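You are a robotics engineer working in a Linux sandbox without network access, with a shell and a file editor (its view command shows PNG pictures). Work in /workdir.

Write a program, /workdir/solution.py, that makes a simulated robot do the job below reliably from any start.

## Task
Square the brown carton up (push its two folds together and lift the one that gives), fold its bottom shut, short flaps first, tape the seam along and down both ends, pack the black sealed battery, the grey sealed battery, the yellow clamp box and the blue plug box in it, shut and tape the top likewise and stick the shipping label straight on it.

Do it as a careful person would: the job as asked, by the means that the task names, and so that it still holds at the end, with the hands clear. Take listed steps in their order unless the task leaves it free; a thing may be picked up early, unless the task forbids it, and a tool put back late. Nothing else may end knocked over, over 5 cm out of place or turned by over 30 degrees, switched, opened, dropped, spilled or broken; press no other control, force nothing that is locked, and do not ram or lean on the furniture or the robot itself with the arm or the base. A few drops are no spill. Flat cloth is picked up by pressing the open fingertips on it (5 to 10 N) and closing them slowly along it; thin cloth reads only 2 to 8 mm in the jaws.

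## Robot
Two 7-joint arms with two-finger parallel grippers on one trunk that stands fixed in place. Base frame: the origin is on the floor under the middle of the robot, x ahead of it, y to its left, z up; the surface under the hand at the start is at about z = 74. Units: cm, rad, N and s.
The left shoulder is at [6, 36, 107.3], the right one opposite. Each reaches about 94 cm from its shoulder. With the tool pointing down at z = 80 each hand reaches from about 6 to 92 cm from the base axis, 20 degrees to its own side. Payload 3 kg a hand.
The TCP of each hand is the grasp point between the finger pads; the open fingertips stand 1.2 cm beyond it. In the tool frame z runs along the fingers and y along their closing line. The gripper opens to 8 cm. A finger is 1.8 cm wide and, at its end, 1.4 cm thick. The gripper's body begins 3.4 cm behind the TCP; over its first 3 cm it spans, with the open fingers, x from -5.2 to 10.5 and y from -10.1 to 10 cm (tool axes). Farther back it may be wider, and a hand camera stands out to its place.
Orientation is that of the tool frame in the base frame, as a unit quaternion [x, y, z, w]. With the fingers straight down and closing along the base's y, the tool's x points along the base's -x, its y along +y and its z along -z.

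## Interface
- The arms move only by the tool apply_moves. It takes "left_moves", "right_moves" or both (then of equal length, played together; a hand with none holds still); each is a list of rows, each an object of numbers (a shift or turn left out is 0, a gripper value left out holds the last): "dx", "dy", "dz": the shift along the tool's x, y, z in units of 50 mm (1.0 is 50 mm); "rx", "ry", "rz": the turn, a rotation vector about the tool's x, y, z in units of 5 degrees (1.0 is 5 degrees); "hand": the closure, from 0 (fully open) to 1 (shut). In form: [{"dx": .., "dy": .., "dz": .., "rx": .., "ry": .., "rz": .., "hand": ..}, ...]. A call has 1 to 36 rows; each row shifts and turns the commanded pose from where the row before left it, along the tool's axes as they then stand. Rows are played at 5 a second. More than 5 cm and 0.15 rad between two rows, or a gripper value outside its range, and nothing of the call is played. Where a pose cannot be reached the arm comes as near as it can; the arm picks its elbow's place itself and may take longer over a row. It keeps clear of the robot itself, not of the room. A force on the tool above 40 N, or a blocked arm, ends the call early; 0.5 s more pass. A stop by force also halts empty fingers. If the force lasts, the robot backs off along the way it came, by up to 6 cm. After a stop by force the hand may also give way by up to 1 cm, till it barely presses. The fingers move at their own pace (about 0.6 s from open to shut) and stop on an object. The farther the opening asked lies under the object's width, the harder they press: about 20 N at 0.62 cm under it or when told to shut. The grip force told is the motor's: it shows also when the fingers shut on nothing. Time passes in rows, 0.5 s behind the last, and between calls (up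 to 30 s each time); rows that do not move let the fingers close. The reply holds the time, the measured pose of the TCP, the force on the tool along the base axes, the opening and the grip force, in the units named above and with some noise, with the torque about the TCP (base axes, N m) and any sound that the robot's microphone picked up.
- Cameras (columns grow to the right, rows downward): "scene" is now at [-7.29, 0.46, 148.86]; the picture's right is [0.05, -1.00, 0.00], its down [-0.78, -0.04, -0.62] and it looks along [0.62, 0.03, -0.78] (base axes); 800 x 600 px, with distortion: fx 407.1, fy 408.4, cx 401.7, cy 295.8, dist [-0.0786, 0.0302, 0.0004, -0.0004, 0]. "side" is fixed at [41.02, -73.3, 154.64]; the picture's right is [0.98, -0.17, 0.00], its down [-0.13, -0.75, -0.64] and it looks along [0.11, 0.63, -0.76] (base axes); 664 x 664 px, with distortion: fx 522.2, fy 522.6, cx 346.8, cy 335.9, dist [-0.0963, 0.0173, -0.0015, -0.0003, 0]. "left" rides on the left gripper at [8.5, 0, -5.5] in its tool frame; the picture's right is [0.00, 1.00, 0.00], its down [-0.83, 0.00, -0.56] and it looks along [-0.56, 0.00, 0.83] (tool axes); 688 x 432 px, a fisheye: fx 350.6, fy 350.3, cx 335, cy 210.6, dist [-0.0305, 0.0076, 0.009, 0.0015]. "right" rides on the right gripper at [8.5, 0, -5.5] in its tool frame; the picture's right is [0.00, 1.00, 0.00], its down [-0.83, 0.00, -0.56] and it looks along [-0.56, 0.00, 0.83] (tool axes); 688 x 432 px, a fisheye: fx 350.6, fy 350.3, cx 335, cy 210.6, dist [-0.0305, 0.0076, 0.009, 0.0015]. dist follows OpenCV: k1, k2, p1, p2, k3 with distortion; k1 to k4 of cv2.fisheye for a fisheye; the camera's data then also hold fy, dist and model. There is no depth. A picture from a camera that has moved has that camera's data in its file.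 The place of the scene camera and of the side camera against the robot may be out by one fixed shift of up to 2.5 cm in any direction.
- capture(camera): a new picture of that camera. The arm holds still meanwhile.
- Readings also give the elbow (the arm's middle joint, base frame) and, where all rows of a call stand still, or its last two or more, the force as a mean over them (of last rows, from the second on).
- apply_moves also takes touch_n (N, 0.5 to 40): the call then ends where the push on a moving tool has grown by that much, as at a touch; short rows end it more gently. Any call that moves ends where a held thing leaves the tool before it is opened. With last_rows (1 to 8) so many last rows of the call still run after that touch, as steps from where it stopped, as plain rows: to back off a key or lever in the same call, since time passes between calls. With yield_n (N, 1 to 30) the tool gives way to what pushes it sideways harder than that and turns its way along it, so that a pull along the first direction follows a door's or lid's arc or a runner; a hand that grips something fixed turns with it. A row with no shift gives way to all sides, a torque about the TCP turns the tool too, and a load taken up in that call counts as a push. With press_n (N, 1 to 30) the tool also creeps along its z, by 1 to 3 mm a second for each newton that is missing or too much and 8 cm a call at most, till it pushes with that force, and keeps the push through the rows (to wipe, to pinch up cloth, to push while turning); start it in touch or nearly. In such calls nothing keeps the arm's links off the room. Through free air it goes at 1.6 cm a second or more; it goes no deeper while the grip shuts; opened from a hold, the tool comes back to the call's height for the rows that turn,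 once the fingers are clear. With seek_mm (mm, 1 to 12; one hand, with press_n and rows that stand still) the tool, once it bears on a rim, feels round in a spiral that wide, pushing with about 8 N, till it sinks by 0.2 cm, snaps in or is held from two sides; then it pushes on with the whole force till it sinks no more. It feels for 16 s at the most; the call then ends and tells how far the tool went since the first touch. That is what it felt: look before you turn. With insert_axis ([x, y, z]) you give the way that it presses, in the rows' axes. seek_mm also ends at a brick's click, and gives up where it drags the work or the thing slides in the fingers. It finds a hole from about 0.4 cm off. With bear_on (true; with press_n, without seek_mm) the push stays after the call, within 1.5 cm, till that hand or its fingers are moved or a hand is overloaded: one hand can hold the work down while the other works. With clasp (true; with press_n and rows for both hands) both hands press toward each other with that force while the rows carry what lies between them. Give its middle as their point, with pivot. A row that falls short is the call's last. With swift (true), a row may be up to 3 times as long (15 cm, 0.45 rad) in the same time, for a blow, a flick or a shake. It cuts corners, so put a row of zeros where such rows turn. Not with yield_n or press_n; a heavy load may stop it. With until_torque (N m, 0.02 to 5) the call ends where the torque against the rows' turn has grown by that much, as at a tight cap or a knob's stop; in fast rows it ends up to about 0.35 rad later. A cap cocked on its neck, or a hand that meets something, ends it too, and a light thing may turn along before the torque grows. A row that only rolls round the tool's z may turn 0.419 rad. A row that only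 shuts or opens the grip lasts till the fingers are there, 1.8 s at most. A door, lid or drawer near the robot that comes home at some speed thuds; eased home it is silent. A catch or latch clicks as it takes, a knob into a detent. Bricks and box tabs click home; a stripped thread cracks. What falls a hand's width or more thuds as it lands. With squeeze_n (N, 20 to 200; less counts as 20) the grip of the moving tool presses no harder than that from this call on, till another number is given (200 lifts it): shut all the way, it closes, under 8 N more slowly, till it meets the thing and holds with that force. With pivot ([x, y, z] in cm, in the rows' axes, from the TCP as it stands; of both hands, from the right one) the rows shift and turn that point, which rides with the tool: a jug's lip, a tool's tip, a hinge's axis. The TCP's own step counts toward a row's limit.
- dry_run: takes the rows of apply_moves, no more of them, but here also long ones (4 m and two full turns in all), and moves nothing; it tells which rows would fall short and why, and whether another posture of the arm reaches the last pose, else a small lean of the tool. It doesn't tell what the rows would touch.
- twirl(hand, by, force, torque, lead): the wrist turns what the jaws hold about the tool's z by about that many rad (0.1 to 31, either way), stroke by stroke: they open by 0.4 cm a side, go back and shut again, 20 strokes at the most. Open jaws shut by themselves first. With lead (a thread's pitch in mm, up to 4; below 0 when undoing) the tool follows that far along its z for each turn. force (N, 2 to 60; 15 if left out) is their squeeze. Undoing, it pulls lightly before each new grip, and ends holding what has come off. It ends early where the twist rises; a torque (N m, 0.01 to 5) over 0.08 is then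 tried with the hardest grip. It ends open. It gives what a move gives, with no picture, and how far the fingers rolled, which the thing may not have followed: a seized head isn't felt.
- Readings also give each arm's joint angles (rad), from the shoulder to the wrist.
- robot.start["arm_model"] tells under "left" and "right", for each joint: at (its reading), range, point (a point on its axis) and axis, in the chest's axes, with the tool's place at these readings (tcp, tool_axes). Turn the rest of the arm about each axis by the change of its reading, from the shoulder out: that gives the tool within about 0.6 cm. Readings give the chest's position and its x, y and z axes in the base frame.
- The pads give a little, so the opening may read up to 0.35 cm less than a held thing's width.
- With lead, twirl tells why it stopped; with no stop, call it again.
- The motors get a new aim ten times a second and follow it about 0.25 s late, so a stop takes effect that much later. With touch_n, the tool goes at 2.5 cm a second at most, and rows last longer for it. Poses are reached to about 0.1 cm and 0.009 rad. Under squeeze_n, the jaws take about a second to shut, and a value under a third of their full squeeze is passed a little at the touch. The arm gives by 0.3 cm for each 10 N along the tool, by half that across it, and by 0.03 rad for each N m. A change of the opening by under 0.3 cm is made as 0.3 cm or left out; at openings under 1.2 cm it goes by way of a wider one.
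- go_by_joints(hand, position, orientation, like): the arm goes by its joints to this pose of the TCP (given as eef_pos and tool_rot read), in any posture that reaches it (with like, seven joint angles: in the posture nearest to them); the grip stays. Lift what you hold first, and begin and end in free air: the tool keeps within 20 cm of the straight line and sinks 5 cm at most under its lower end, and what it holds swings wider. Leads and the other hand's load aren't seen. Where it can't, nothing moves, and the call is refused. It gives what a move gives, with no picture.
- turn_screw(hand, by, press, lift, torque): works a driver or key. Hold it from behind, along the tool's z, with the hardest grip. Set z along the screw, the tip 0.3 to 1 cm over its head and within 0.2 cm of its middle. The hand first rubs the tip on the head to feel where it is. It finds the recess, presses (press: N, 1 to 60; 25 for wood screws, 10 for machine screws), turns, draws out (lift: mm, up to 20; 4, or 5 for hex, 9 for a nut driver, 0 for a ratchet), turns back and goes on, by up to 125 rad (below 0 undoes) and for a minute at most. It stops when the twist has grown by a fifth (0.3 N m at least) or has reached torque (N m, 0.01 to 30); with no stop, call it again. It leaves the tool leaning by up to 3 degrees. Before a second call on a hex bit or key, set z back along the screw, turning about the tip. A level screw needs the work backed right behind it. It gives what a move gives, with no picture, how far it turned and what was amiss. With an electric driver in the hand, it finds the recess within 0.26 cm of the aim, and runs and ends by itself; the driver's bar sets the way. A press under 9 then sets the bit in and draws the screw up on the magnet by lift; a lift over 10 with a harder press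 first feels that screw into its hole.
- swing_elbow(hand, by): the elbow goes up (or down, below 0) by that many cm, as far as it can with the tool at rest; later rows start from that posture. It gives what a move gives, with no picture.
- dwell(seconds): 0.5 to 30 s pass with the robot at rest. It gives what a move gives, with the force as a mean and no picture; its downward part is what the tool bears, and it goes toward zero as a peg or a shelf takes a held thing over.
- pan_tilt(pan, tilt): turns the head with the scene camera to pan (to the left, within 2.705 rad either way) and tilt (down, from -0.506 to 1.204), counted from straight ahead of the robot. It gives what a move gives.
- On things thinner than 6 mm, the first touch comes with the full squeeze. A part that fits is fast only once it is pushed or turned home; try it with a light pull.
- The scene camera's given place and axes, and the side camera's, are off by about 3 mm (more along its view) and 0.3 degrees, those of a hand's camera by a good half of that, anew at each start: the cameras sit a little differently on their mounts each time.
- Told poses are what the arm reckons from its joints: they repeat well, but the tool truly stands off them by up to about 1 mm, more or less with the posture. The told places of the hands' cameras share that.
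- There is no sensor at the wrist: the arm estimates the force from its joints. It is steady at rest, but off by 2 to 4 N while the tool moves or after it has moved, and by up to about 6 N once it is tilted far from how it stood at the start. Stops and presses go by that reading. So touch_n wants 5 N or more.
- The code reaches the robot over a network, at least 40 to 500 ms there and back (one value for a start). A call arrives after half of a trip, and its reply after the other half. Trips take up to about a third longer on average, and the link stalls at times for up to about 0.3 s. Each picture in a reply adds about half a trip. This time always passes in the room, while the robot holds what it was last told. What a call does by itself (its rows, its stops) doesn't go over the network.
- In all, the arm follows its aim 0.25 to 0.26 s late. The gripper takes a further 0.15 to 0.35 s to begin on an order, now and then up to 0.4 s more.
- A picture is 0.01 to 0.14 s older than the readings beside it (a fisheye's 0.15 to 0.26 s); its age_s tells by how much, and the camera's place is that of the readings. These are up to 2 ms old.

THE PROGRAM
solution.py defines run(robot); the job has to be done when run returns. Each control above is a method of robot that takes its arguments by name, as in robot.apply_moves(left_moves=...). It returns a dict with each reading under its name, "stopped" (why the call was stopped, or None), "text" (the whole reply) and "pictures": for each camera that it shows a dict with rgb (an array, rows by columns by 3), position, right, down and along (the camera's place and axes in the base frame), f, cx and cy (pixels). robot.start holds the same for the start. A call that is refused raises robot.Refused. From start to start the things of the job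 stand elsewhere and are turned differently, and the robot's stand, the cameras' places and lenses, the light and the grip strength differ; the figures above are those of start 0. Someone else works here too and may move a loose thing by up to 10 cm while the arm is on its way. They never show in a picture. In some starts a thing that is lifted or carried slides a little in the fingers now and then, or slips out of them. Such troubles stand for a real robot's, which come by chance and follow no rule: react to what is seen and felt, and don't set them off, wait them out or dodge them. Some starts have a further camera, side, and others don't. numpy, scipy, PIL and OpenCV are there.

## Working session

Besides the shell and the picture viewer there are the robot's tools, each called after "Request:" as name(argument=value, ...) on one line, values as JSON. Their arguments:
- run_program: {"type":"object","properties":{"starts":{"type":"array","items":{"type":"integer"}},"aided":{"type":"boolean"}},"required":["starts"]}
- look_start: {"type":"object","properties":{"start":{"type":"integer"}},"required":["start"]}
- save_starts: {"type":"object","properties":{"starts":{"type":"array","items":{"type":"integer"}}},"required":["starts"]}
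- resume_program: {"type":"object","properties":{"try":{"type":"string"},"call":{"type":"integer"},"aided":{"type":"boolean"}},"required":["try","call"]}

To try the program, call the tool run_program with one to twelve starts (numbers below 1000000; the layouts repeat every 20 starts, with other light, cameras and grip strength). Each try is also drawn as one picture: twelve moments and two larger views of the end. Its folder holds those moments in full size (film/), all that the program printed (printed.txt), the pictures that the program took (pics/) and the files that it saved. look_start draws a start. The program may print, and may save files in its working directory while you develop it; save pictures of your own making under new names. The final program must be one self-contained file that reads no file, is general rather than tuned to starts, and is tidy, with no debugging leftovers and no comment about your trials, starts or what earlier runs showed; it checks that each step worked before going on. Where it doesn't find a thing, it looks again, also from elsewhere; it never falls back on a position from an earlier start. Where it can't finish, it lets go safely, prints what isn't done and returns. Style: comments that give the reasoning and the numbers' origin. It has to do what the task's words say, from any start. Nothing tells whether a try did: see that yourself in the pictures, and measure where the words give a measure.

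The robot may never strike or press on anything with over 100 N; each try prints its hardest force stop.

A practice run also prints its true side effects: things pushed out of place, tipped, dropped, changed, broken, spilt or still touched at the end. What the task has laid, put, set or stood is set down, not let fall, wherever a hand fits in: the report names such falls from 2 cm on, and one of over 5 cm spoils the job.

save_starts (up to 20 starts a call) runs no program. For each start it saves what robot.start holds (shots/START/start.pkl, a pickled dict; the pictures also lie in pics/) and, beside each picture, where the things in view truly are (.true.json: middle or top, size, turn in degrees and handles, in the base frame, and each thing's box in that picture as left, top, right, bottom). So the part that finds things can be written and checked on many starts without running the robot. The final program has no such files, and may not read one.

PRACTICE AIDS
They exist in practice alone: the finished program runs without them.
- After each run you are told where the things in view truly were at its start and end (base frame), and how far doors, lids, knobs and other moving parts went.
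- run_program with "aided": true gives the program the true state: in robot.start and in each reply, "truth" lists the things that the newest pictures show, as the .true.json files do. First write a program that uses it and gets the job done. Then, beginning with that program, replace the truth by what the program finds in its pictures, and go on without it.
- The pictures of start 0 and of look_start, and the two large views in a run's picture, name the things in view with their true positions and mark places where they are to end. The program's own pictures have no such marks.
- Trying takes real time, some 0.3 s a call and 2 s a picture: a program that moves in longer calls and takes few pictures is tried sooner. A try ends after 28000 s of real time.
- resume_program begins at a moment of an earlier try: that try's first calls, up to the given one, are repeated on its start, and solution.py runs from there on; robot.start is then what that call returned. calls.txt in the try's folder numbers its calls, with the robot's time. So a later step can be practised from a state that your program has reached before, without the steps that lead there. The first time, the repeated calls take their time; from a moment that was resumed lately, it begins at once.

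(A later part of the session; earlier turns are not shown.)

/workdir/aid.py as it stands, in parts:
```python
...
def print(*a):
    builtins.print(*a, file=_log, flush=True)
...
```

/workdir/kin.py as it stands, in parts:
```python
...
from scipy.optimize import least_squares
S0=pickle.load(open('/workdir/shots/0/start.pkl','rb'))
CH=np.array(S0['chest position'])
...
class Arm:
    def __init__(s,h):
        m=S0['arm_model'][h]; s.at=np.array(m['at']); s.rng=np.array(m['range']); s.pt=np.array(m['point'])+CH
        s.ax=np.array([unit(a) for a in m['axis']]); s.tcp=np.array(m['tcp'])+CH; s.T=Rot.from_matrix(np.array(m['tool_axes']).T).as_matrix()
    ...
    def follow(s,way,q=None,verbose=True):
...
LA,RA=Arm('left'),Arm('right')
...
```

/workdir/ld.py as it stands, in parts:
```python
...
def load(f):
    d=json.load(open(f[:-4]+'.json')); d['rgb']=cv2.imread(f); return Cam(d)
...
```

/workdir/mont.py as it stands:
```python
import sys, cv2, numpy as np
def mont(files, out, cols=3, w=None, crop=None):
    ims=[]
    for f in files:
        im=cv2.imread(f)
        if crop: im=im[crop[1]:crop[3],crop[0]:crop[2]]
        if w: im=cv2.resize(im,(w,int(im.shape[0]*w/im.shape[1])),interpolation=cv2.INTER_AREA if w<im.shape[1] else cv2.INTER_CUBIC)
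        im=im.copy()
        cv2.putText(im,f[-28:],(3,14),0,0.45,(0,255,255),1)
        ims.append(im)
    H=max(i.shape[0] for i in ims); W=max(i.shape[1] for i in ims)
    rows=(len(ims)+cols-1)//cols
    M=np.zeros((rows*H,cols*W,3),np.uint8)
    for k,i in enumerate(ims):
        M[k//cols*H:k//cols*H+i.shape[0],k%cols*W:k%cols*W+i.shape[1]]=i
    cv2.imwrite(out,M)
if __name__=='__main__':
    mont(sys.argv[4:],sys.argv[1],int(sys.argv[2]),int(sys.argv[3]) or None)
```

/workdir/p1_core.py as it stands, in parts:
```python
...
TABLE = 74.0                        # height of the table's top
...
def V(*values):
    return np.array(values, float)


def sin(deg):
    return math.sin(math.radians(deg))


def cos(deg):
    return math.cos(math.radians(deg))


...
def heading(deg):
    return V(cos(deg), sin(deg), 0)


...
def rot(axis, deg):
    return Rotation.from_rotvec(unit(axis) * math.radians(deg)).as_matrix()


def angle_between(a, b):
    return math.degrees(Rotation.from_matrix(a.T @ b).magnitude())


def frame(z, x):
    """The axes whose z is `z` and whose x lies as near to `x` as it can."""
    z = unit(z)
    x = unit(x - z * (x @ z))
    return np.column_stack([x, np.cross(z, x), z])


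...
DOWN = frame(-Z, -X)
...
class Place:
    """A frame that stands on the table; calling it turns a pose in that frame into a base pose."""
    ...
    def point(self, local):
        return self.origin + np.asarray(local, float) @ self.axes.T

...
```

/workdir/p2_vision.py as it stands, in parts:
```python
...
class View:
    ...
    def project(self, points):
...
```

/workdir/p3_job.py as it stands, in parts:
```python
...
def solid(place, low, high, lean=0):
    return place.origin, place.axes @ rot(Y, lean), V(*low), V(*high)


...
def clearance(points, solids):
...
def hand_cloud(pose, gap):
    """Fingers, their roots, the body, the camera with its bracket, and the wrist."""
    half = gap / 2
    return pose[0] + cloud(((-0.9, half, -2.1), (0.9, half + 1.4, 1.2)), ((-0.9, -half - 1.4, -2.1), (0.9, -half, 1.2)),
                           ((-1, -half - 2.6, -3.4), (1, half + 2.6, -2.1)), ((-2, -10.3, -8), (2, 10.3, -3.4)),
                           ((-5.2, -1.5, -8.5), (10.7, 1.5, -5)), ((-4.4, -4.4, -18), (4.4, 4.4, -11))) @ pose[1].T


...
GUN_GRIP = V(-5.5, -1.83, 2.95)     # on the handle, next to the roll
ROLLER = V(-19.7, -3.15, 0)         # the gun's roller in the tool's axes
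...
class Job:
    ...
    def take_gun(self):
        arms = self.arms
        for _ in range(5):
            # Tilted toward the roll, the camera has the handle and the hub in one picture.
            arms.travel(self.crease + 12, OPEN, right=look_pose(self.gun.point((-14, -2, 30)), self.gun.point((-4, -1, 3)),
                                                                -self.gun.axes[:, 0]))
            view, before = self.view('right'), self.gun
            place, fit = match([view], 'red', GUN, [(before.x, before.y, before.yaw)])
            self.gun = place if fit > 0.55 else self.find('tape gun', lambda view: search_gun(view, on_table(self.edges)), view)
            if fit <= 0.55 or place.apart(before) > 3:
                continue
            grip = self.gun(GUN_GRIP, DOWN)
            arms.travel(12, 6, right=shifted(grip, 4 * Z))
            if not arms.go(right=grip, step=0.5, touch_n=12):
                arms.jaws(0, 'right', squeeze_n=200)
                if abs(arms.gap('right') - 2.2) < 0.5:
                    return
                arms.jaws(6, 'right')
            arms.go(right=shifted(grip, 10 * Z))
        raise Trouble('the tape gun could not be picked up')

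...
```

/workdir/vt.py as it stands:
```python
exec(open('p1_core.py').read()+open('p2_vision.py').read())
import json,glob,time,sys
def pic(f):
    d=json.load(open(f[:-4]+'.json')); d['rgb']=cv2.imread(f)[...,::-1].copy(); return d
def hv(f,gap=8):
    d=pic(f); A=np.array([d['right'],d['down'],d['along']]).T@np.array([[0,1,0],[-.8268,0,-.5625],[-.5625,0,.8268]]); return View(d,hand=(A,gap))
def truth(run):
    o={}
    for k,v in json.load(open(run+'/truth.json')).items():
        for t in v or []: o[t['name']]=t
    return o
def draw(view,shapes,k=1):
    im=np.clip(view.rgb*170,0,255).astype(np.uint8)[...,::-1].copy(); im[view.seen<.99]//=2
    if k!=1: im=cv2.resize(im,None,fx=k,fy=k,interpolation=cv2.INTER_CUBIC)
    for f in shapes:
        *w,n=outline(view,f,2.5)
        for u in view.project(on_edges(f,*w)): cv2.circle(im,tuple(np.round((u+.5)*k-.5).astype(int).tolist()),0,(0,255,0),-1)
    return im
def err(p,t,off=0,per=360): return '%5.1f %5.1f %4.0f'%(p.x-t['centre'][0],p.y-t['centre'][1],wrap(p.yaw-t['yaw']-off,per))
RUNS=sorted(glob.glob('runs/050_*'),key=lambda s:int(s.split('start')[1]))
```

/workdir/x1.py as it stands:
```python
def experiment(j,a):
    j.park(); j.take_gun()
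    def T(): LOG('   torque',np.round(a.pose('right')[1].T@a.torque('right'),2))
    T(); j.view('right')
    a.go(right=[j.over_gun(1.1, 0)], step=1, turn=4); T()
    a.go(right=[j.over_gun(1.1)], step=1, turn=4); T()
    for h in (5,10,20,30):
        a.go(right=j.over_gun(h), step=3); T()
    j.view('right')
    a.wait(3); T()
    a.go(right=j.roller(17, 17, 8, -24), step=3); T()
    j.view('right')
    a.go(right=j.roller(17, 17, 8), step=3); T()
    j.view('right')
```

```bash
cd /workdir && W=150 ./lg 065 | tail -32; python3 mont.py v/a.png 2 688 $(ls runs/065_start3/pics/*.png | tail -4)
```

```text
 334.4 park:83 L[42.0,42.0,110.0] F[-0,-1,2] g8.0 R[41.9,-42.0,110.0] F[0,1,-1] g8.0 B[52.6,7.2,92.1]/-180 fb=53 ft=2 kb=51 lb=88 rb=88 J[-0.2,-0.6,0.
 340.3 park:85 L[41.9,42.0,110.0] F[0,-1,1] g8.0 R[42.0,-42.0,110.0] F[0,2,-0] g8.0  J[-0.2,-0.6,0.0,2.6,0.0,1.2,-1.0][-0.1,-0.6,-0.1,2.6,-0.1,1.2,-0.
 342.4 take_gun:608 R[34.6,-47.2,96.6] F[-0,1,-0] g8.0 B[52.6,7.2,92.1]/-180 G[39.7,-41.1,76.9]/35/t0 fb=53 ft=2 kb=51 lb=88 rb=88 J[-0.2,-0.5,-0.1,2.
 342.4 take_gun:610 PIC ['right']
 345.5 take_gun:616 R[35.9,-45.8,81.0] F[1,1,-1] g6.0  J[-0.1,0.0,-0.2,3.0,0.1,0.1,-1.0]  
 348.0 take_gun:617 R[36.0,-45.8,76.8] F[1,1,-2] g6.0   
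 349.7 take_gun:618 L[42.0,42.0,110.0] F[-0,-0,1] g8.0 R[36.0,-45.8,76.9] F[-1,2,0] g2.2/24N B[52.6,7.2,92.1]/-180 G[39.6,-41.0,76.9]/35/t0 fb=53 ft=2
       > take_gun ((39.3, -41.1, 35.3 deg), '[39.6, -41.0, 76.9] 35.0 t0')
   torque [ 0.01 -0.14 -0.24]
 349.7 experiment:977 PIC ['right']
 351.3 experiment:978 R[35.9,-45.7,77.9] F[2,1,-6] g2.2/24N B[52.6,7.2,92.1]/-180 G[39.6,-41.0,77.6]/35/t3 fb=53 ft=2 kb=51 lb=88 rb=88  
   torque [0.   0.52 0.02]
 353.0 experiment:979 R[35.9,-45.8,78.0] F[-1,0,-3] g2.2/24N B[52.6,7.2,92.1]/-180 G[37.8,-40.0,77.7]/55/t3 fb=53 ft=2 kb=51 lb=88 rb=88  
   torque [ 0.1  -0.22 -0.1 ]
 354.1 experiment:981 R[35.9,-45.8,81.9] F[-0,1,-5] g2.2/24N B[52.6,7.2,92.1]/-180 G[37.6,-40.2,80.5]/55/t14 fb=53 ft=2 kb=51 lb=88 rb=88  
   torque [-0.01  0.21  0.02]
 355.3 experiment:981 R[35.9,-45.8,86.9] F[1,0,-5] g2.2/24N B[52.6,7.2,92.1]/-180 G[37.2,-40.7,83.9]/55/t31 fb=53 ft=2 kb=51 lb=88 rb=88  
   torque [-0.05  0.06  0.01]
 356.8 experiment:981 R[35.9,-45.8,96.9] F[0,2,-6] g2.2/24N B[52.6,7.2,92.1]/-180 G[36.8,-41.3,93.0]/55/t41 fb=53 ft=2 kb=51 lb=88 rb=88  
   torque [0.06 0.37 0.13]
 358.3 experiment:981 R[35.9,-45.8,106.9] F[0,0,-6] g2.2/23N B[52.6,7.2,92.1]/-180 G[36.9,-41.3,103.0]/55/t41 fb=53 ft=2 kb=51 lb=88 rb=88  
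   torque [-0.13  0.28  0.16]
 358.3 experiment:982 PIC ['right']
 362.3 experiment:983 L[42.0,42.0,110.0] F[0,-1,0] g8.0 R[35.9,-45.8,106.9] F[-0,0,-6] g2.2/23N   
   torque [-0.13  0.26  0.12]
 367.6 experiment:984 R[68.8,-16.8,110.9] F[0,-0,-6] g2.2/24N B[52.6,7.2,92.1]/-180 G[71.1,-13.0,106.9]/81/t130 fb=53 kb=51 lb=88 rb=88 w=89  
   torque [ 0.07 -0.26  0.24]
 367.6 experiment:985 PIC ['right']
 371.2 experiment:986 R[68.8,7.1,110.9] F[-1,-1,-5] g2.2/23N B[52.6,7.2,92.1]/-180 G[71.1,11.0,106.9]/81/t130 fb=53 kb=51 lb=88 rb=88 w=89  
   torque [ 0.02 -0.29  0.35]
 371.2 experiment:987 PIC ['right']
```

View /workdir/v/a.png

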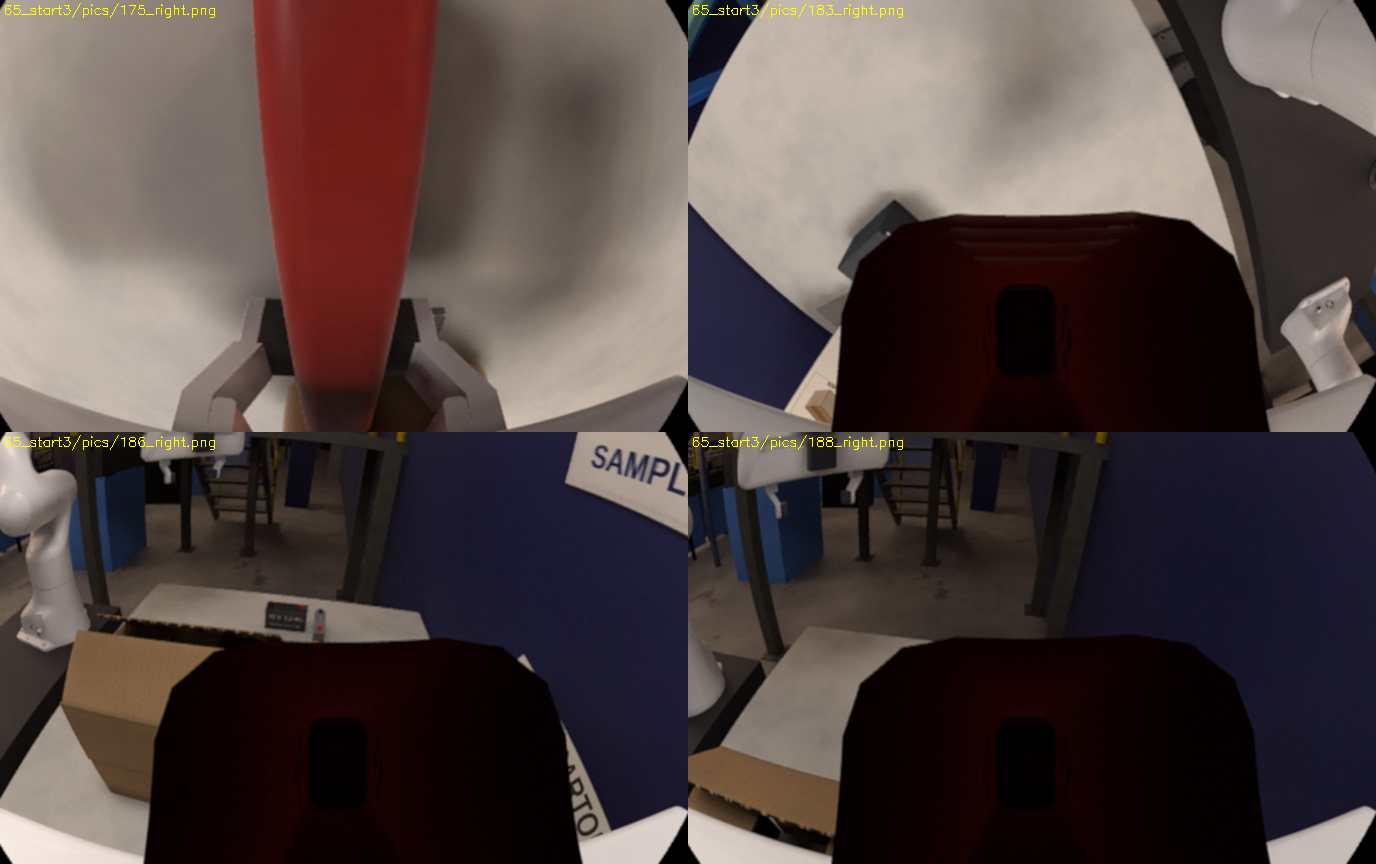

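```bash
cd /workdir && sed -i "s/arms.jaws(0, 'right', squeeze_n=200)/arms.jaws(0, 'right', squeeze_n=85)/" p3_job.py && ./mk x=x1.py 064_start3 4
```

```text
try 064_start3 call 132
```

Request:
resume_program(try="064_start3", call=132, aided=true)

```text
start 3: the program ran to its end; ended at 370 s after 20 calls; force stops 0; side effects: pk gun is still touched; picture: runs/066_start3/film.png
truly, at the start (base frame, cm): brown carton middle [39.1, 5.9, 74.2], turned -95.0 degrees; black sealed battery middle [68.8, 19.3, 76.9], turned -55.0 degrees; brown carton inside top [34.7, 6.2, 82.8], turned -95.0 degrees; grey sealed battery middle [32.9, 28.0, 76.9], turned -74.0 degrees; yellow clamp box middle [42.6, 33.9, 76.0], turned -144.0 degrees; blue plug box middle [55.4, 25.1, 76.2], turned -166.0 degrees; shipping label middle [61.1, -36.6, 81.5], turned -86.0 degrees; carton leaflet middle [85.9, -13.5, 87.3], turned -93.0 degrees; brown carton back top flap middle [47.0, -11.9, 75.2], turned to 0.0 degrees (shut 90.0, open 0.0); brown carton right top flap middle [46.3, -15.4, 74.5], turned to -0.0 degrees (shut 90.0, open 0.0); label feeder middle [63.7, -36.4, 77.7], turned -86.0 degrees; brown carton front top flap middle [48.5, 5.0, 74.2], turned to 0.0 degrees (shut 90.0, open 0.0); brown carton back wall middle [37.7, -11.1, 75.2], turned to 178.0 degrees (shut 90.0, open 0.0); brown carton right wall middle [37.4, -14.6, 74.5], turned to 2.0 degrees (shut 90.0, open 0.0); brown carton left top flap middle [48.4, 8.6, 74.9], turned to 0.0 degrees (shut 90.0, open 0.0); brown carton left wall middle [39.5, 9.4, 74.9], turned to 2.0 degrees (shut 90.0, open 0.0)
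truly, at the end (base frame, cm): brown carton middle [52.6, 15.9, 87.6], turned -180.0 degrees; black sealed battery middle [62.1, 49.0, 76.9], turned 0.0 degrees; brown carton inside top [52.6, 7.2, 92.1], turned -180.0 degrees; grey sealed battery middle [70.0, 44.6, 76.9], turned -90.0 degrees; yellow clamp box middle [71.0, 33.9, 76.0], turned 90.0 degrees; blue plug box middle [76.0, 27.1, 76.2], turned -180.0 degrees; shipping label middle [61.1, -36.6, 81.5], turned -86.0 degrees; red tape gun middle [71.1, 11.0, 106.9], turned 81.0 degrees; brown carton left bottom flap middle [60.4, 7.3, 92.5], turned to 88.2 degrees (shut 90.0, open 0.0); brown carton front bottom flap middle [52.6, 12.4, 95.3], turned to 52.9 degrees (shut 90.0, open 0.0); brown carton back bottom flap middle [52.4, 1.9, 95.4], turned to 51.1 degrees (shut 90.0, open 0.0); brown carton left wall middle [64.7, 7.2, 87.6], turned to 89.0 degrees (shut 90.0, open 0.0); brown carton back wall middle [52.4, -1.5, 87.6], turned to 91.0 degrees (shut 90.0, open 0.0); brown carton right bottom flap middle [44.6, 7.1, 92.5], turned to 88.1 degrees (shut 90.0, open 0.0); brown carton left top flap middle [64.7, 7.2, 78.7], turned to 0.2 degrees (shut 90.0, open 0.0); brown carton right wall middle [40.3, 7.2, 87.6], turned to 89.0 degrees (shut 90.0, open 0.0)
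truly, parts that move: brown carton back top flap turns from 90 (shut) to 0 (open) degrees: 0 at the start, 0 to 1.1 on the way, 1.1 at the end; brown carton right top flap turns from 90 (shut) to 0 (open) degrees: -0 at the start, -0 to -0 on the way, -0 at the end; brown carton front top flap turns from 90 (shut) to 0 (open) degrees: 0 at the start, 0 to 1.9 on the way, 1.9 at the end; brown carton back wall turns from 90 (shut) to 0 (open) degrees: 178 at the start, 91 to 178 on the way, 91 at the end; brown carton right wall turns from 90 (shut) to 0 (open) degrees: 2 at the start, 2 to 89 on the way, 89 at the end; brown carton left top flap turns from 90 (shut) to 0 (open) degrees: 0 at the start, 0 to 0.2 on the way, 0.2 at the end; brown carton left wall turns from 90 (shut) to 0 (open) degrees: 2 at the start, 2 to 89 on the way, 89 at the end; brown carton front bottom flap turns from 90 (shut) to 0 (open) degrees: 52.9 at the start, 52.9 to 52.9 on the way, 52.9 at the end
```

```bash
cd /workdir && W=130 ./lg 066 | tail -28 | grep -v torque
```

```text
 341.7 take_gun:610 PIC ['right']
 344.6 take_gun:616 R[35.9,-45.9,81.0] F[-0,1,-1] g6.0  J[-0.1,0.0,-0.2,3.0,0.1,0.1,-1.0]  
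 347.1 take_gun:617 R[36.0,-45.8,77.0] F[0,1,-1] g6.0   
 348.7 take_gun:618 L[42.0,42.0,110.0] F[-0,0,1] g8.0 R[36.0,-45.8,77.0] F[-1,1,2] g2.2/24N B[52.6,7.2,92.1]/-180 G[39.7,-41.0,76.
       > take_gun ((39.4, -41.2, 35.1 deg), '[39.7, -41.0, 76.9] 35.0 t0')
 348.7 experiment:977 PIC ['right']
 350.2 experiment:978 R[35.9,-45.9,78.0] F[1,-0,-6] g2.2/23N B[52.6,7.2,92.1]/-180 G[39.6,-41.1,77.6]/35/t3 fb=53 ft=2 kb=51 lb=88
 352.1 experiment:979 R[36.0,-45.8,78.0] F[1,-1,-4] g2.2/24N B[52.6,7.2,92.1]/-180 G[37.8,-40.1,77.6]/55/t3 fb=53 ft=2 kb=51 lb=88
 353.6 experiment:981 R[35.9,-45.9,81.9] F[-0,-1,-4] g2.2/24N B[52.6,7.2,92.1]/-180 G[37.7,-40.3,80.4]/55/t14 fb=53 ft=2 kb=51 lb=
 354.7 experiment:981 R[36.0,-45.8,87.0] F[-0,1,-6] g2.2/24N B[52.6,7.2,92.1]/-180 G[37.3,-40.8,83.9]/55/t30 fb=53 ft=2 kb=51 lb=8
 356.2 experiment:981 R[36.0,-45.9,96.9] F[1,1,-6] g2.2/24N B[52.6,7.2,92.1]/-180 G[37.1,-41.2,93.3]/55/t37 fb=53 ft=2 kb=51 lb=88
 357.7 experiment:981 R[36.0,-45.8,106.9] F[0,1,-6] g2.2/23N B[52.6,7.2,92.1]/-180 G[37.0,-41.3,103.1]/55/t40 fb=53 ft=2 kb=51 lb=
 357.7 experiment:982 PIC ['right']
 361.8 experiment:983 L[42.0,42.0,110.0] F[1,-1,0] g8.0 R[36.0,-45.8,106.9] F[-1,2,-6] g2.2/24N B[52.6,7.2,92.1]/-180 G[37.0,-41.3
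 366.4 experiment:984 R[68.8,-16.9,110.8] F[-0,-1,-6] g2.2/24N B[52.6,7.2,92.1]/-180 G[71.0,-13.0,106.8]/81/t130 fb=53 kb=51 lb=88
 366.4 experiment:985 PIC ['right']
 369.3 experiment:986 R[68.9,7.2,110.9] F[-0,-1,-6] g2.2/23N B[52.6,7.2,92.1]/-180 G[71.2,11.1,106.8]/81/t130 fb=53 kb=51 lb=88 rb
 369.3 experiment:987 PIC ['right']
```

```bash
cd /workdir && cat > solution.py <<'E'
def run(robot):
    o=[]
    for sq in (None,20,60,150,200):
        k={} if sq is None else dict(squeeze_n=sq)
        r=robot.apply_moves(left_moves=[dict(hand=1.0)]*3,right_moves=[dict(hand=1.0)]*3,**k)
        r2=robot.dwell(seconds=1)
        o.append((sq,r['left_finger_force'],r['right_finger_force'],r2['right_finger_force']))
        robot.apply_moves(left_moves=[dict(hand=.5)],right_moves=[dict(hand=.5)])
    print(o)
E
grep -n "squeeze_n\|hand=1\|'hand'" e*.py base.py | head -20
```

```text
e10.py:18:        b.go(left=(g,R),step=2); b.still('left'); f0=b.force('left'); b.grip('left',1,squeeze_n=60)
e11.py:10:    b.grip('right',1,squeeze_n=200); b.go(left=Hd(.3),step=.8)
e12.py:8:    b.go(left=(c+V(0,18,26),frame(-Z,x=Y)),right=[(P(0,4.2,back=3)[0]+8*Z,R)],step=4,turn=8,hand=1-4.2/8)
e12.py:13:    for r,k in zip(rows,w): r['hand']=1-k[1]/8
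e12.py:14:    b.take(robot.apply_moves(right_moves=rows)); b.cmd['right']=P(63,0); b.grip('right',1,squeeze_n=40); log('shut')
e12.py:23:    b.go(left=[L(4,8,4)],step=3,hand=1); log('left')
e9.py:14:    for r,k in zip(rows,w): r['hand']=1-k[1]/8
base.py:37:            if hand is not None: row['hand'] = hand
```

Request:
run_program(starts=[3,5], aided=true)

```text
start 3: the program ran to its end; ended at 26 s after 15 calls; force stops 0; side effects: none; picture: runs/067_start3/film.png
truly, at the start (base frame, cm): brown carton middle [39.1, 5.9, 74.2], turned -95.0 degrees; black sealed battery middle [68.8, 19.3, 76.9], turned -55.0 degrees; brown carton inside top [34.7, 6.2, 82.8], turned -95.0 degrees; grey sealed battery middle [32.9, 28.0, 76.9], turned -74.0 degrees; yellow clamp box middle [42.6, 33.9, 76.0], turned -144.0 degrees; blue plug box middle [55.4, 25.1, 76.2], turned -166.0 degrees; shipping label middle [61.1, -36.6, 81.5], turned -86.0 degrees; carton leaflet middle [85.9, -13.5, 87.3], turned -93.0 degrees; brown carton back top flap middle [47.0, -11.9, 75.2], turned to 0.0 degrees (shut 90.0, open 0.0); brown carton right top flap middle [46.3, -15.4, 74.5], turned to -0.0 degrees (shut 90.0, open 0.0); label feeder middle [63.7, -36.4, 77.7], turned -86.0 degrees; brown carton front top flap middle [48.5, 5.0, 74.2], turned to 0.0 degrees (shut 90.0, open 0.0); brown carton back wall middle [37.7, -11.1, 75.2], turned to 178.0 degrees (shut 90.0, open 0.0); brown carton right wall middle [37.4, -14.6, 74.5], turned to 2.0 degrees (shut 90.0, open 0.0); brown carton left top flap middle [48.4, 8.6, 74.9], turned to 0.0 degrees (shut 90.0, open 0.0); brown carton left wall middle [39.5, 9.4, 74.9], turned to 2.0 degrees (shut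 90.0, open 0.0)
truly, at the end (base frame, cm): brown carton middle [39.1, 5.9, 74.2], turned -95.0 degrees; black sealed battery middle [68.8, 19.3, 76.9], turned -55.0 degrees; brown carton inside top [34.7, 6.2, 82.8], turned -95.0 degrees; grey sealed battery middle [32.9, 28.0, 76.9], turned -74.0 degrees; yellow clamp box middle [42.6, 33.9, 76.0], turned -144.0 degrees; blue plug box middle [55.4, 25.1, 76.2], turned -166.0 degrees; shipping label middle [61.1, -36.6, 81.5], turned -86.0 degrees; carton leaflet middle [85.9, -13.5, 87.3], turned -93.0 degrees; brown carton back top flap middle [47.0, -11.9, 75.2], turned to 0.0 degrees (shut 90.0, open 0.0); brown carton right top flap middle [46.3, -15.4, 74.5], turned to -0.0 degrees (shut 90.0, open 0.0); label feeder middle [63.7, -36.4, 77.7], turned -86.0 degrees; brown carton front top flap middle [48.5, 5.0, 74.2], turned to 0.0 degrees (shut 90.0, open 0.0); brown carton back wall middle [37.7, -11.1, 75.2], turned to 178.0 degrees (shut 90.0, open 0.0); brown carton right wall middle [37.4, -14.6, 74.5], turned to 2.0 degrees (shut 90.0, open 0.0); brown carton left top flap middle [48.4, 8.6, 74.9], turned to 0.0 degrees (shut 90.0, open 0.0); brown carton left wall middle [39.5, 9.4, 74.9], turned to 2.0 degrees (shut 90.0, open 0.0)
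truly, parts that move: brown carton back top flap turns from 90 (shut) to 0 (open) degrees: 0 at the start, 0 to 0 on the way, 0 at the end; brown carton right top flap turns from 90 (shut) to 0 (open) degrees: -0 at the start, -0 to -0 on the way, -0 at the end; brown carton front top flap turns from 90 (shut) to 0 (open) degrees: 0 at the start, 0 to 0 on the way, 0 at the end; brown carton back wall turns from 90 (shut) to 0 (open) degrees: 178 at the start, 178 to 178 on the way, 178 at the end; brown carton right wall turns from 90 (shut) to 0 (open) degrees: 2 at the start, 2 to 2 on the way, 2 at the end; brown carton left top flap turns from 90 (shut) to 0 (open) degrees: 0 at the start, 0 to 0 on the way, 0 at the end; brown carton left wall turns from 90 (shut) to 0 (open) degrees: 2 at the start, 2 to 2 on the way, 2 at the end
[(None, 17.0, 17.2, 16.9), (20, 0.1, 18.8, 18.6), (60, 18.7, 18.6, 19.1), (150, 19.1, 19.0, 18.8), (200, 18.7, 18.4, 19.1)]

start 5: the program ran to its end; ended at 25 s after 15 calls; force stops 0; side effects: none; picture: runs/067_start5/film.png
truly, at the start (base frame, cm): brown carton middle [49.0, 13.3, 74.2], turned -86.0 degrees; black sealed battery middle [53.5, 33.4, 76.9], turned 175.0 degrees; brown carton inside top [44.5, 13.0, 82.8], turned -86.0 degrees; grey sealed battery middle [73.4, 32.6, 76.9], turned -49.0 degrees; yellow clamp box middle [46.4, 51.3, 76.0], turned 40.0 degrees; blue plug box middle [70.5, 16.9, 76.2], turned -33.0 degrees; shipping label middle [70.5, -25.0, 81.5], turned -90.0 degrees; brown carton back top flap middle [59.5, -3.0, 75.2], turned to 0.0 degrees (shut 90.0, open 0.0); brown carton back wall middle [50.1, -3.6, 75.2], turned to 178.0 degrees (shut 90.0, open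 0.0); brown carton front top flap middle [58.3, 13.9, 74.2], turned to 0.0 degrees (shut 90.0, open 0.0); brown carton left top flap middle [57.7, 17.4, 74.9], turned to 0.0 degrees (shut 90.0, open 0.0); brown carton back bottom flap middle [40.7, -4.2, 75.2], turned to 0.0 degrees (shut 90.0, open 0.0); brown carton left wall middle [48.8, 16.8, 74.9], turned to 2.0 degrees (shut 90.0, open 0.0); label feeder middle [73.1, -25.0, 77.7], turned -90.0 degrees; carton leaflet middle [92.9, 0.0, 87.3], turned -90.0 degrees; brown carton front bottom flap middle [39.6, 12.7, 74.2], turned to 0.0 degrees (shut 90.0, open 0.0)
truly, at the end (base frame, cm): brown carton middle [49.0, 13.3, 74.2], turned -86.0 degrees; black sealed battery middle [53.5, 33.4, 76.9], turned 175.0 degrees; brown carton inside top [44.5, 13.0, 82.8], turned -86.0 degrees; grey sealed battery middle [73.4, 32.6, 76.9], turned -49.0 degrees; yellow clamp box middle [46.4, 51.3, 76.0], turned 40.0 degrees; blue plug box middle [70.5, 16.9, 76.2], turned -33.0 degrees; shipping label middle [70.5, -25.0, 81.5], turned -90.0 degrees; brown carton back top flap middle [59.5, -3.0, 75.2], turned to 0.0 degrees (shut 90.0, open 0.0); brown carton back wall middle [50.1, -3.6, 75.2], turned to 178.0 degrees (shut 90.0, open 0.0); brown carton front top flap middle [58.3, 13.9, 74.2], turned to 0.0 degrees (shut 90.0, open 0.0); brown carton left top flap middle [57.7, 17.4, 74.9], turned to 0.0 degrees (shut 90.0, open 0.0); brown carton back bottom flap middle [40.7, -4.2, 75.2], turned to 0.0 degrees (shut 90.0, open 0.0); brown carton left wall middle [48.8, 16.8, 74.9], turned to 2.0 degrees (shut 90.0, open 0.0); label feeder middle [73.1, -25.0, 77.7], turned -90.0 degrees; carton leaflet middle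 [92.9, 0.0, 87.3], turned -90.0 degrees; brown carton front bottom flap middle [39.6, 12.7, 74.2], turned to 0.0 degrees (shut 90.0, open 0.0)
truly, parts that move: brown carton back top flap turns from 90 (shut) to 0 (open) degrees: 0 at the start, 0 to 0 on the way, 0 at the end; brown carton back wall turns from 90 (shut) to 0 (open) degrees: 178 at the start, 178 to 178 on the way, 178 at the end; brown carton front top flap turns from 90 (shut) to 0 (open) degrees: 0 at the start, 0 to 0 on the way, 0 at the end; brown carton left top flap turns from 90 (shut) to 0 (open) degrees: 0 at the start, 0 to 0 on the way, 0 at the end; brown carton back bottom flap turns from 90 (shut) to 0 (open) degrees: 0 at the start, 0 to 0 on the way, 0 at the end; brown carton left wall turns from 90 (shut) to 0 (open) degrees: 2 at the start, 2 to 2 on the way, 2 at the end; brown carton front bottom flap turns from 90 (shut) to 0 (open) degrees: 0 at the start, 0 to 0 on the way, 0 at the end
[(None, 35.0, 23.7, 23.6), (20, 34.8, 0.1, 0.0), (60, 34.8, 34.7, 34.9), (150, 35.1, 35.2, 35.4), (200, 34.8, 35.4, 34.6)]
```

```bash
cd /workdir && sed -n 1,22p e11.py | cut -c1-220; ls runs | tr '\n' ' ' | cut -c1-1500; python3 - <<'E'
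import json,glob
for f in glob.glob('shots/0/**/*.true.json',recursive=True)[:3]:
    d=json.load(open(f))
    for t in (d if isinstance(d,list) else d.get('things',[])):
        if 'gun' in t['name']: print(f,t)
E
```

```text
def run(robot):
    b = Bot(robot); c=V(49.25,3.4,74); top=10.48
    def go(tag,**k):
        r=b.go(**k); sb(b,tag); print('     ',np.round(roller(b)-c-top*Z,1),gtrue(b,c+top*Z),r.get('heard'),b.last['right_joint angles']); return r['stopped']
    g = T(b)['red tape gun']; gx=yawv(g['yaw']); G=frame(Z,x=gx)
    grip=V(*g['centre'])+G@V(-5.5,-1.83,0); R=frame(-Z,x=-gx)
    d=rot(Z,-52)@X; RL=frame(tilt(d,33),x=-d)
    def Hd(h): return at(c-7.5*X+(top+h)*Z,RL,(.9,0,1.2))
    b.go(right=[(grip+10*Z,R),(grip,R)],left=[Hd(12),Hd(6)],hand=0,step=4)
    b.grip('right',1,squeeze_n=200); b.go(left=Hd(.3),step=.8)
    b.go(left=[b.cmd['left']]*5,press_n=16,bear_on=True); sb(b,'press')
    def Gp(x,h,l=8,y=0): return gunpose(c+x*X+y*Y+(top+h)*Z,n=-l)
    if go('there',right=[(grip+12*Z,R),(grip+30*Z,R),Gp(17,17-top,8,-24),Gp(17,17-top),Gp(15,-5)],step=3): return
    if go('wall',right=Gp(13.1,-5),step=.4): return
    if go('half',right=[Gp(13.1,-.3)]+[Gp(12.2+1.0*math.cos(a),1.0*math.sin(a)) for a in (.5,1,1.57)]+[Gp(1,1.05)],step=.7): return
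    RL=frame(tilt(-Y,38),x=Y); p,Q=b.cmd['left']=b.pose('left')
    def Hd(h): return at(c-2*X+6.3*Y+(top+h)*Z,RL,(.9,0,1.2))
    if go('aside',left=[(p+3*Z,Q),(p+5*Z+6*Y,Q),Hd(4),Hd(.3)],step=2): return
    b.go(left=[b.cmd['left']]*5,press_n=14,bear_on=True)
    k=dict(step=.7,turn=3)
    if go(-12,right=[Gp(-5,1.05,20),Gp(-12.3,1.1,50)],**k): return
    if go('corner',right=[Gp(-13.2,.9,52),Gp(-13.9,0,55),Gp(-13.8,-.8,55),Gp(-13.2,-1.5,55)],**k): return
002_start0 003_start0 004_start0 005_start0 006_start13 007_start13 007_start17 008_start0 008_start1 008_start13 009_start0 009_start1 009_start13 011_start13 011_start33 011_start53 011_start73 012_start13 012_start33 013_start13 013_start33 013_start53 013_start73 014_start13 014_start33 014_start53 014_start73 015_start15 015_start17 015_start33 015_start5 016_start15 016_start5 017_start5 018_start5 019_start5 020_start5 021_start5 022_start5 023_start5 024_start5 025_start5 026_start5 027_start5 028_start5 029_start5 030_start5 031_start5 032_start5 033_start5 034_start5 035_start5 036_start5 037_start5 038_start5 039_start5 040_start5 041_start5 042_start5 043_start5 044_start5 045_start5 046_start5 047_start5 048_start5 049_start5 050_start0 050_start1 050_start10 050_start12 050_start14 050_start2 050_start3 050_start4 050_start6 050_start7 050_start8 050_start9 051_start5 052_start5 053_start5 054_start5 055_start5 056_start5 057_start5 058_start5 059_start5 060_start5 061_start5 062_start5 063_start5 064_start0 064_start1 064_start2 064_start3 064_start4 064_start6 065_start3 066_start3 067_start3 067_start5 
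shots/0/pics/000_side.true.json {'name': 'red tape gun', 'centre': [50.1, -49.4, 76.9], 'size': [30.7, 12.5, 5.8], 'yaw': 31.0, 'tilt': 0, 'foot_top_z': [74.0, 79.8], 'handles': [[43.0, -55.8, 76.9]], 'box': [303, 491, 484, 645]}
shots/0/pics/000_scene.true.json {'name': 'red tape gun', 'centre': [50.1, -49.4, 76.9], 'size': [30.7, 12.5, 5.8], 'yaw': 31.0, 'tilt': 0, 'foot_top_z': [74.0, 79.8], 'handles': [[43.0, -55.8, 76.9]], 'box': [597, 247, 706, 360]}
shots/0/pics/000_right.true.json {'name': 'red tape gun', 'centre': [50.1, -49.4, 76.9], 'size': [30.7, 12.5, 5.8], 'yaw': 31.0, 'tilt': 0, 'foot_top_z': [74.0, 79.8], 'handles': [[43.0, -55.8, 76.9]], 'box': [-31, -156, 258, 179]}
```

```bash
cd /workdir && cat > g1.py <<'E'
from vt import *
import glob
fs=sorted(glob.glob('runs/066_start3/pics/*_right.png'))
print(fs)
ims=[]
for f,g in ((fs[0],Place(39.7,-41.1,35)),(sorted(glob.glob('runs/063_start5/pics/*_right.png'))[1],Place(52.1,-30.4,32))):
  v=hv(f)
  row=[]
  for z in (0.3,5.5):
    xs,ys=np.meshgrid(np.arange(-3,19,1/28),np.arange(8,-9,-1/28))
    P=g.point(np.dstack([xs,ys,np.full_like(xs,z)]))
    im=cv2.remap(cv2.imread(f),*v.project(P).astype(np.float32).transpose(2,0,1),cv2.INTER_CUBIC)
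    for x in range(-2,19,2): cv2.line(im,(int((x+3)*28),0),(int((x+3)*28),8),(0,255,0)); cv2.putText(im,str(x),(int((x+3)*28),20),0,.4,(0,255,0))
    for y in range(-8,8,2): cv2.line(im,(0,int((8-y)*28)),(8,int((8-y)*28)),(0,255,0)); cv2.putText(im,str(y),(10,int((8-y)*28)),0,.4,(0,255,0))
    cv2.circle(im,(int(17.2*28),int(12.98*28)),int(1.3*28),(0,255,0))
    row.append(im)
  ims.append(np.hstack(row))
cv2.imwrite('v/a.png',np.vstack(ims))
import pickle; print(pickle.load(open('shots/0/start.pkl','rb'))['arm_model']['right']['range'])
E
python3 g1.py
```

```text
['runs/066_start3/pics/171_right.png', 'runs/066_start3/pics/176_right.png', 'runs/066_start3/pics/183_right.png', 'runs/066_start3/pics/187_right.png', 'runs/066_start3/pics/189_right.png']
[[-2.86234, 2.86234], [-1.72788, 1.72788], [-2.86234, 2.86234], [0.10472, 3.03687], [-2.86234, 2.86234], [-0.57596, 3.12414], [-3.64774, 2.07694]]
```

View /workdir/v/a.png

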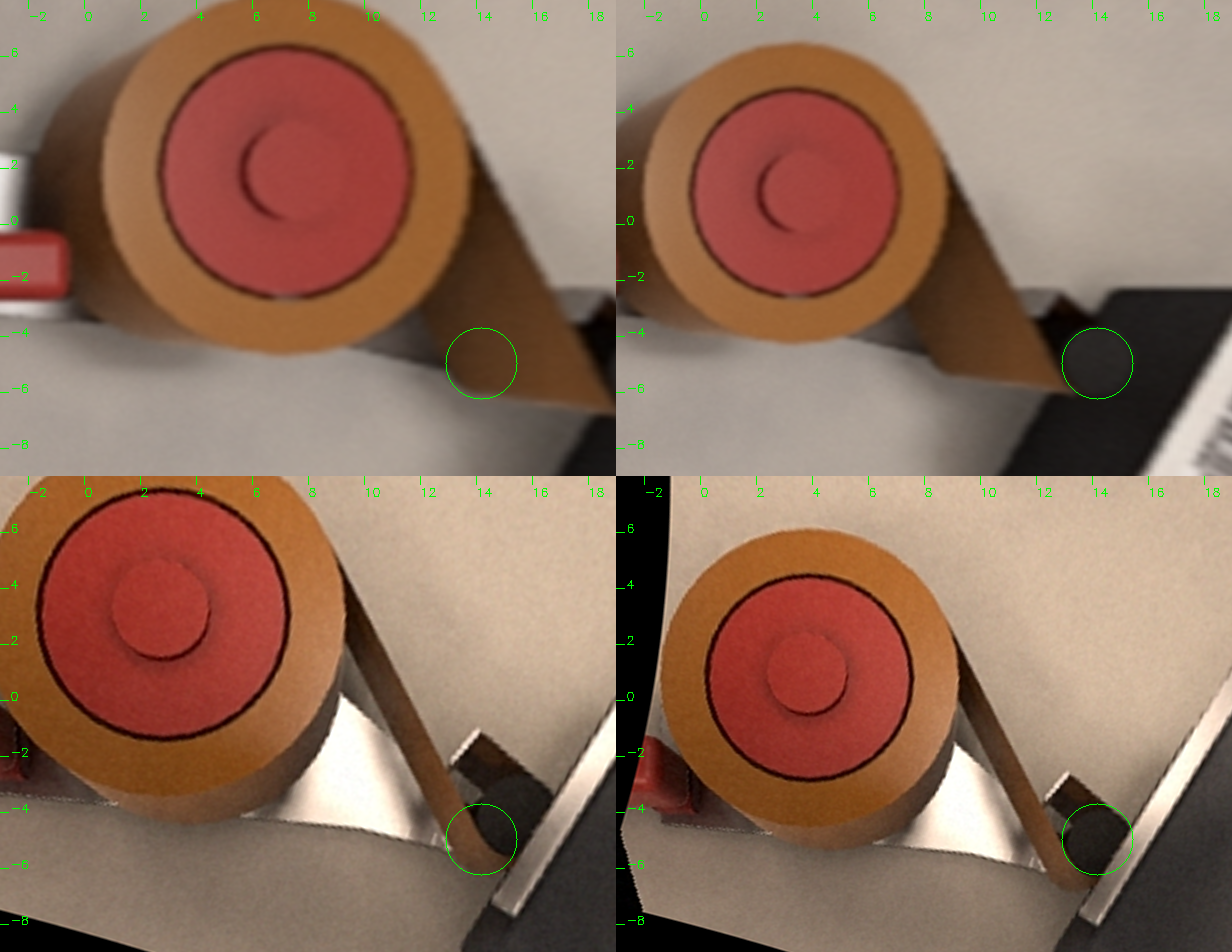

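```bash
cd /workdir && cat > g2.py <<'E'
import kin,glob,json
exec(open('p1_core.py').read()+open('p2_vision.py').read()+open('p3_job.py').read())
import sys
def lay(s):
    o={}
    for f in glob.glob('shots/%d/pics/*.true.json'%s):
        for t in json.load(open(f)): o[t['name']]=t
    return o
a=np.radians(np.arange(0,360,20))
ring=lambda c,r:[(c[0]+r*np.cos(t),c[1]+r*np.sin(t),z) for t in a for z in (0,2,4,5.8)]
GC=(np.array(ring((3.62,1.02),5.2)+ring((14.2,-5),1.3)+ring((13.5,-2.5),.8))-GUN_GRIP)@DOWN
def way(gun,lean=float(sys.argv[1]),pitch=float(sys.argv[2]),back=float(sys.argv[3])):
    p=gun.point(GUN_GRIP); R=gun.axes
    keys=[R@DOWN,R@rot(Y,3)@DOWN,R@rot(Z,20)@rot(Y,3)@DOWN,R@rot(Z,20)@rot(Y,pitch)@DOWN,frame(Y,V(-sin(lean),0,cos(lean)))]
    ps=[p,p,p,p-back*heading(gun.yaw+20),p-back*heading(gun.yaw+20)]
    out=[]
    for k,(A,B) in enumerate(zip(keys,keys[1:])):
        n=math.ceil(angle_between(A,B)/6); w=Rotation.from_matrix(A.T@B).as_rotvec()
        for t in np.arange(1,n+1)/n:
            C=A@Rotation.from_rotvec(w*t).as_matrix(); q=ps[k]*(1-t)+ps[k+1]*t
            low=(C@(ROLLER+2.95*Z))[2]-1.3*math.hypot(*C[2,:2])
            out.append((V(q[0],q[1],TABLE-low),C))
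    return out
for s in range(20):
    T=lay(s)
    if 'red tape gun' not in T or 'shipping label' not in T: print(s,'-'); continue
    g,l=T['red tape gun'],T['shipping label']; gun=Place(*g['centre'][:2],g['yaw']); lab=Place(*l['centre'][:2],l['yaw']+90)
    F=[solid(lab,(-3,-5.9,0),(8.3,5.9,7.5)),solid(lab,(-5.7,-3.8,7.3),(0,3.8,7.6))]; C=[solid(Place(52,7,0),(-12.5,-9,0),(12.5,9,22))]
    w=way(gun); gc=[clearance(p+GC@R.T,F) for p,R in w]; hc=[clearance(hand_cloud((p,R),2.2),F+C) for p,R in w]; cc=[clearance(p+GC@R.T,C) for p,R in w]
    low=min(hand_cloud((p,R),2.2)[:,2].min()-74 for p,R in w); gl=min((p+GC@R.T)[:,2].min()-74 for p,R in w)
    q=np.array([-.1,-.6,-.1,2.6,-.1,1.2,-.9]); kin.RA.follow([(w[0][0]+10*Z,w[0][1]),w[0]],q,False)
    o=kin.RA.follow(w,kin.RA.q,False); q1=kin.RA.q
    print(s,gun,lab,'feeder start %.1f later %.1f hand %.1f carton %.1f handlow %.1f gunlow %.1f'%(gc[0],min(gc[5:]),min(hc),min(cc),low,gl),'ik',np.round(o[:,:2].max(0),1),np.round(o[:,2].min(),2),np.round(q1,1))
E
python3 g2.py 30 25 0
```

```text
Traceback (most recent call last):
  File "/workdir/g2.py", line 25, in <module>
    T=lay(s)
  File "/workdir/g2.py", line 7, in lay
    for t in json.load(open(f)): o[t['name']]=t
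                                   ~^^^^^^^^
TypeError: string indices must be integers, not 'str'
```

```bash
cd /workdir && sed -i "s/for t in json.load(open(f)): o/for t in json.load(open(f))['things']: o/" g2.py && python3 g2.py 30 25 0
```

```text
0 (50.1, -49.4, 31.0 deg) (72.8, -38.3, -5.0 deg) feeder start 3.7 later 4.2 hand 17.9 carton 36.5 handlow 2.8 gunlow -0.0 ik [0. 0.] 0.48 [-0.6  0.6 -0.3  1.9  0.9  2.1 -0.1]
1 (39.4, -34.7, 34.0 deg) (63.0, -34.0, -1.0 deg) feeder start 2.5 later 4.1 hand 13.0 carton 21.4 handlow 2.8 gunlow -0.0 ik [0. 0.] 0.08 [-0.4  0.3 -0.3  2.5  0.9  1.9 -0.3]
2 -
3 -
4 -
5 -
6 -
7 -
8 -
9 -
10 -
11 -
12 (39.6, -44.1, 36.0 deg) (62.7, -37.7, -3.0 deg) feeder start 2.1 later 3.5 hand 15.6 carton 30.5 handlow 2.8 gunlow -0.0 ik [0. 0.] 0.14 [-0.4  0.4 -0.5  2.3  0.8  2.  -0.3]
13 -
14 -
15 -
16 (49.5, -35.6, 35.0 deg) (71.3, -21.8, 0.0 deg) feeder start 4.4 later 4.5 hand 18.5 carton 22.1 handlow 2.8 gunlow -0.0 ik [0. 0.] 0.37 [-0.4  0.4 -0.2  2.3  1.1  1.9 -0.2]
17 (54.5, -35.6, 35.0 deg) (75.5, -30.0, 0.0 deg) feeder start 1.4 later 2.0 hand 13.7 carton 22.1 handlow 2.8 gunlow -0.0 ik [0. 0.] 0.53 [-0.5  0.5 -0.1  2.1  1.1  1.9 -0.1]
18 -
19 -
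```

```bash
cd /workdir && python3 - <<'E'
s=open('g2.py').read()
s=s.replace("    return o\na=","""    for f in glob.glob('runs/050_start%d/truth.json'%s):
        for k,v in json.load(open(f)).items():
            for t in v or []: o[t['name']]=t
    return o
a=""")
open('g2.py','w').write(s)
E
python3 g2.py 30 25 0 | cut -c1-200
```

```text
0 (50.1, -49.4, 31.0 deg) (72.8, -38.3, -5.0 deg) feeder start 3.7 later 4.2 hand 17.9 carton 36.5 handlow 2.8 gunlow -0.0 ik [0. 0.] 0.48 [-0.6  0.6 -0.3  1.9  0.9  2.1 -0.1]
1 (39.4, -34.7, 34.0 deg) (63.0, -34.0, -1.0 deg) feeder start 2.5 later 4.1 hand 13.0 carton 21.4 handlow 2.8 gunlow -0.0 ik [0. 0.] 0.08 [-0.4  0.3 -0.3  2.5  0.9  1.9 -0.3]
2 (45.0, -32.8, 33.0 deg) (67.0, -28.1, 4.0 deg) feeder start 1.5 later 3.0 hand 14.1 carton 19.6 handlow 2.8 gunlow -0.0 ik [0. 0.] 0.23 [-0.4  0.3 -0.2  2.4  1.   1.8 -0.2]
3 (39.7, -41.1, 35.0 deg) (61.1, -36.6, 4.0 deg) feeder start 1.5 later 2.5 hand 13.1 carton 27.6 handlow 2.8 gunlow -0.0 ik [0. 0.] 0.12 [-0.4  0.4 -0.4  2.4  0.8  2.  -0.3]
4 (44.0, -41.4, 34.0 deg) (65.6, -29.2, 0.0 deg) feeder start 3.3 later 3.8 hand 17.5 carton 28.1 handlow 2.8 gunlow -0.0 ik [0. 0.] 0.23 [-0.4  0.4 -0.3  2.3  0.9  2.  -0.3]
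5 -
6 (49.5, -40.6, 35.0 deg) (70.5, -35.0, 0.0 deg) feeder start 1.4 later 2.0 hand 13.7 carton 27.1 handlow 2.8 gunlow -0.0 ik [0. 0.] 0.39 [-0.5  0.5 -0.2  2.2  1.   2.  -0.2]
7 (39.4, -45.4, 33.0 deg) (61.0, -37.5, -4.0 deg) feeder start 1.5 later 2.6 hand 15.6 carton 32.2 handlow 2.8 gunlow -0.0 ik [0. 0.] 0.14 [-0.4  0.5 -0.5  2.3  0.8  2.1 -0.4]
8 (58.6, -40.8, 12.0 deg) (77.0, -22.1, -2.0 deg) feeder start 11.0 later 6.4 hand 19.1 carton 29.1 handlow 2.8 gunlow -0.0 ik [0. 0.] 0.63 [-0.5  0.6 -0.   2.   1.1  1.9 -0. ]
9 (39.9, -33.3, 33.0 deg) (62.4, -23.1, 0.0 deg) feeder start 2.6 later 3.8 hand 17.3 carton 20.1 handlow 2.8 gunlow -0.0 ik [0. 0.] 0.09 [-0.4  0.3 -0.3  2.6  0.9  1.8 -0.3]
10 (54.9, -52.7, 32.0 deg) (77.0, -44.8, 1.0 deg) feeder start 1.6 later 3.1 hand 16.1 carton 39.6 handlow 2.8 gunlow -0.0 ik [0. 0.] 0.67 [-0.7  0.7 -0.2  1.7  1.   2.1 -0. ]
11 -
12 (39.6, -44.1, 36.0 deg) (62.7, -37.7, -3.0 deg) feeder start 2.1 later 3.5 hand 15.6 carton 30.5 handlow 2.8 gunlow -0.0 ik [0. 0.] 0.14 [-0.4  0.4 -0.5  2.3  0.8  2.  -0.3]
13 -
14 (42.0, -37.3, 43.0 deg) (62.6, -27.6, -1.0 deg) feeder start 1.5 later 2.2 hand 15.1 carton 22.8 handlow 2.8 gunlow -0.0 ik [0. 0.] 0.18 [-0.4  0.4 -0.3  2.4  0.9  1.9 -0.3]
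15 -
16 (49.5, -35.6, 35.0 deg) (71.3, -21.8, 0.0 deg) feeder start 4.4 later 4.5 hand 18.5 carton 22.1 handlow 2.8 gunlow -0.0 ik [0. 0.] 0.37 [-0.4  0.4 -0.2  2.3  1.1  1.9 -0.2]
17 (54.5, -35.6, 35.0 deg) (75.5, -30.0, 0.0 deg) feeder start 1.4 later 2.0 hand 13.7 carton 22.1 handlow 2.8 gunlow -0.0 ik [0. 0.] 0.53 [-0.5  0.5 -0.1  2.1  1.1  1.9 -0.1]
18 -
19 -
```

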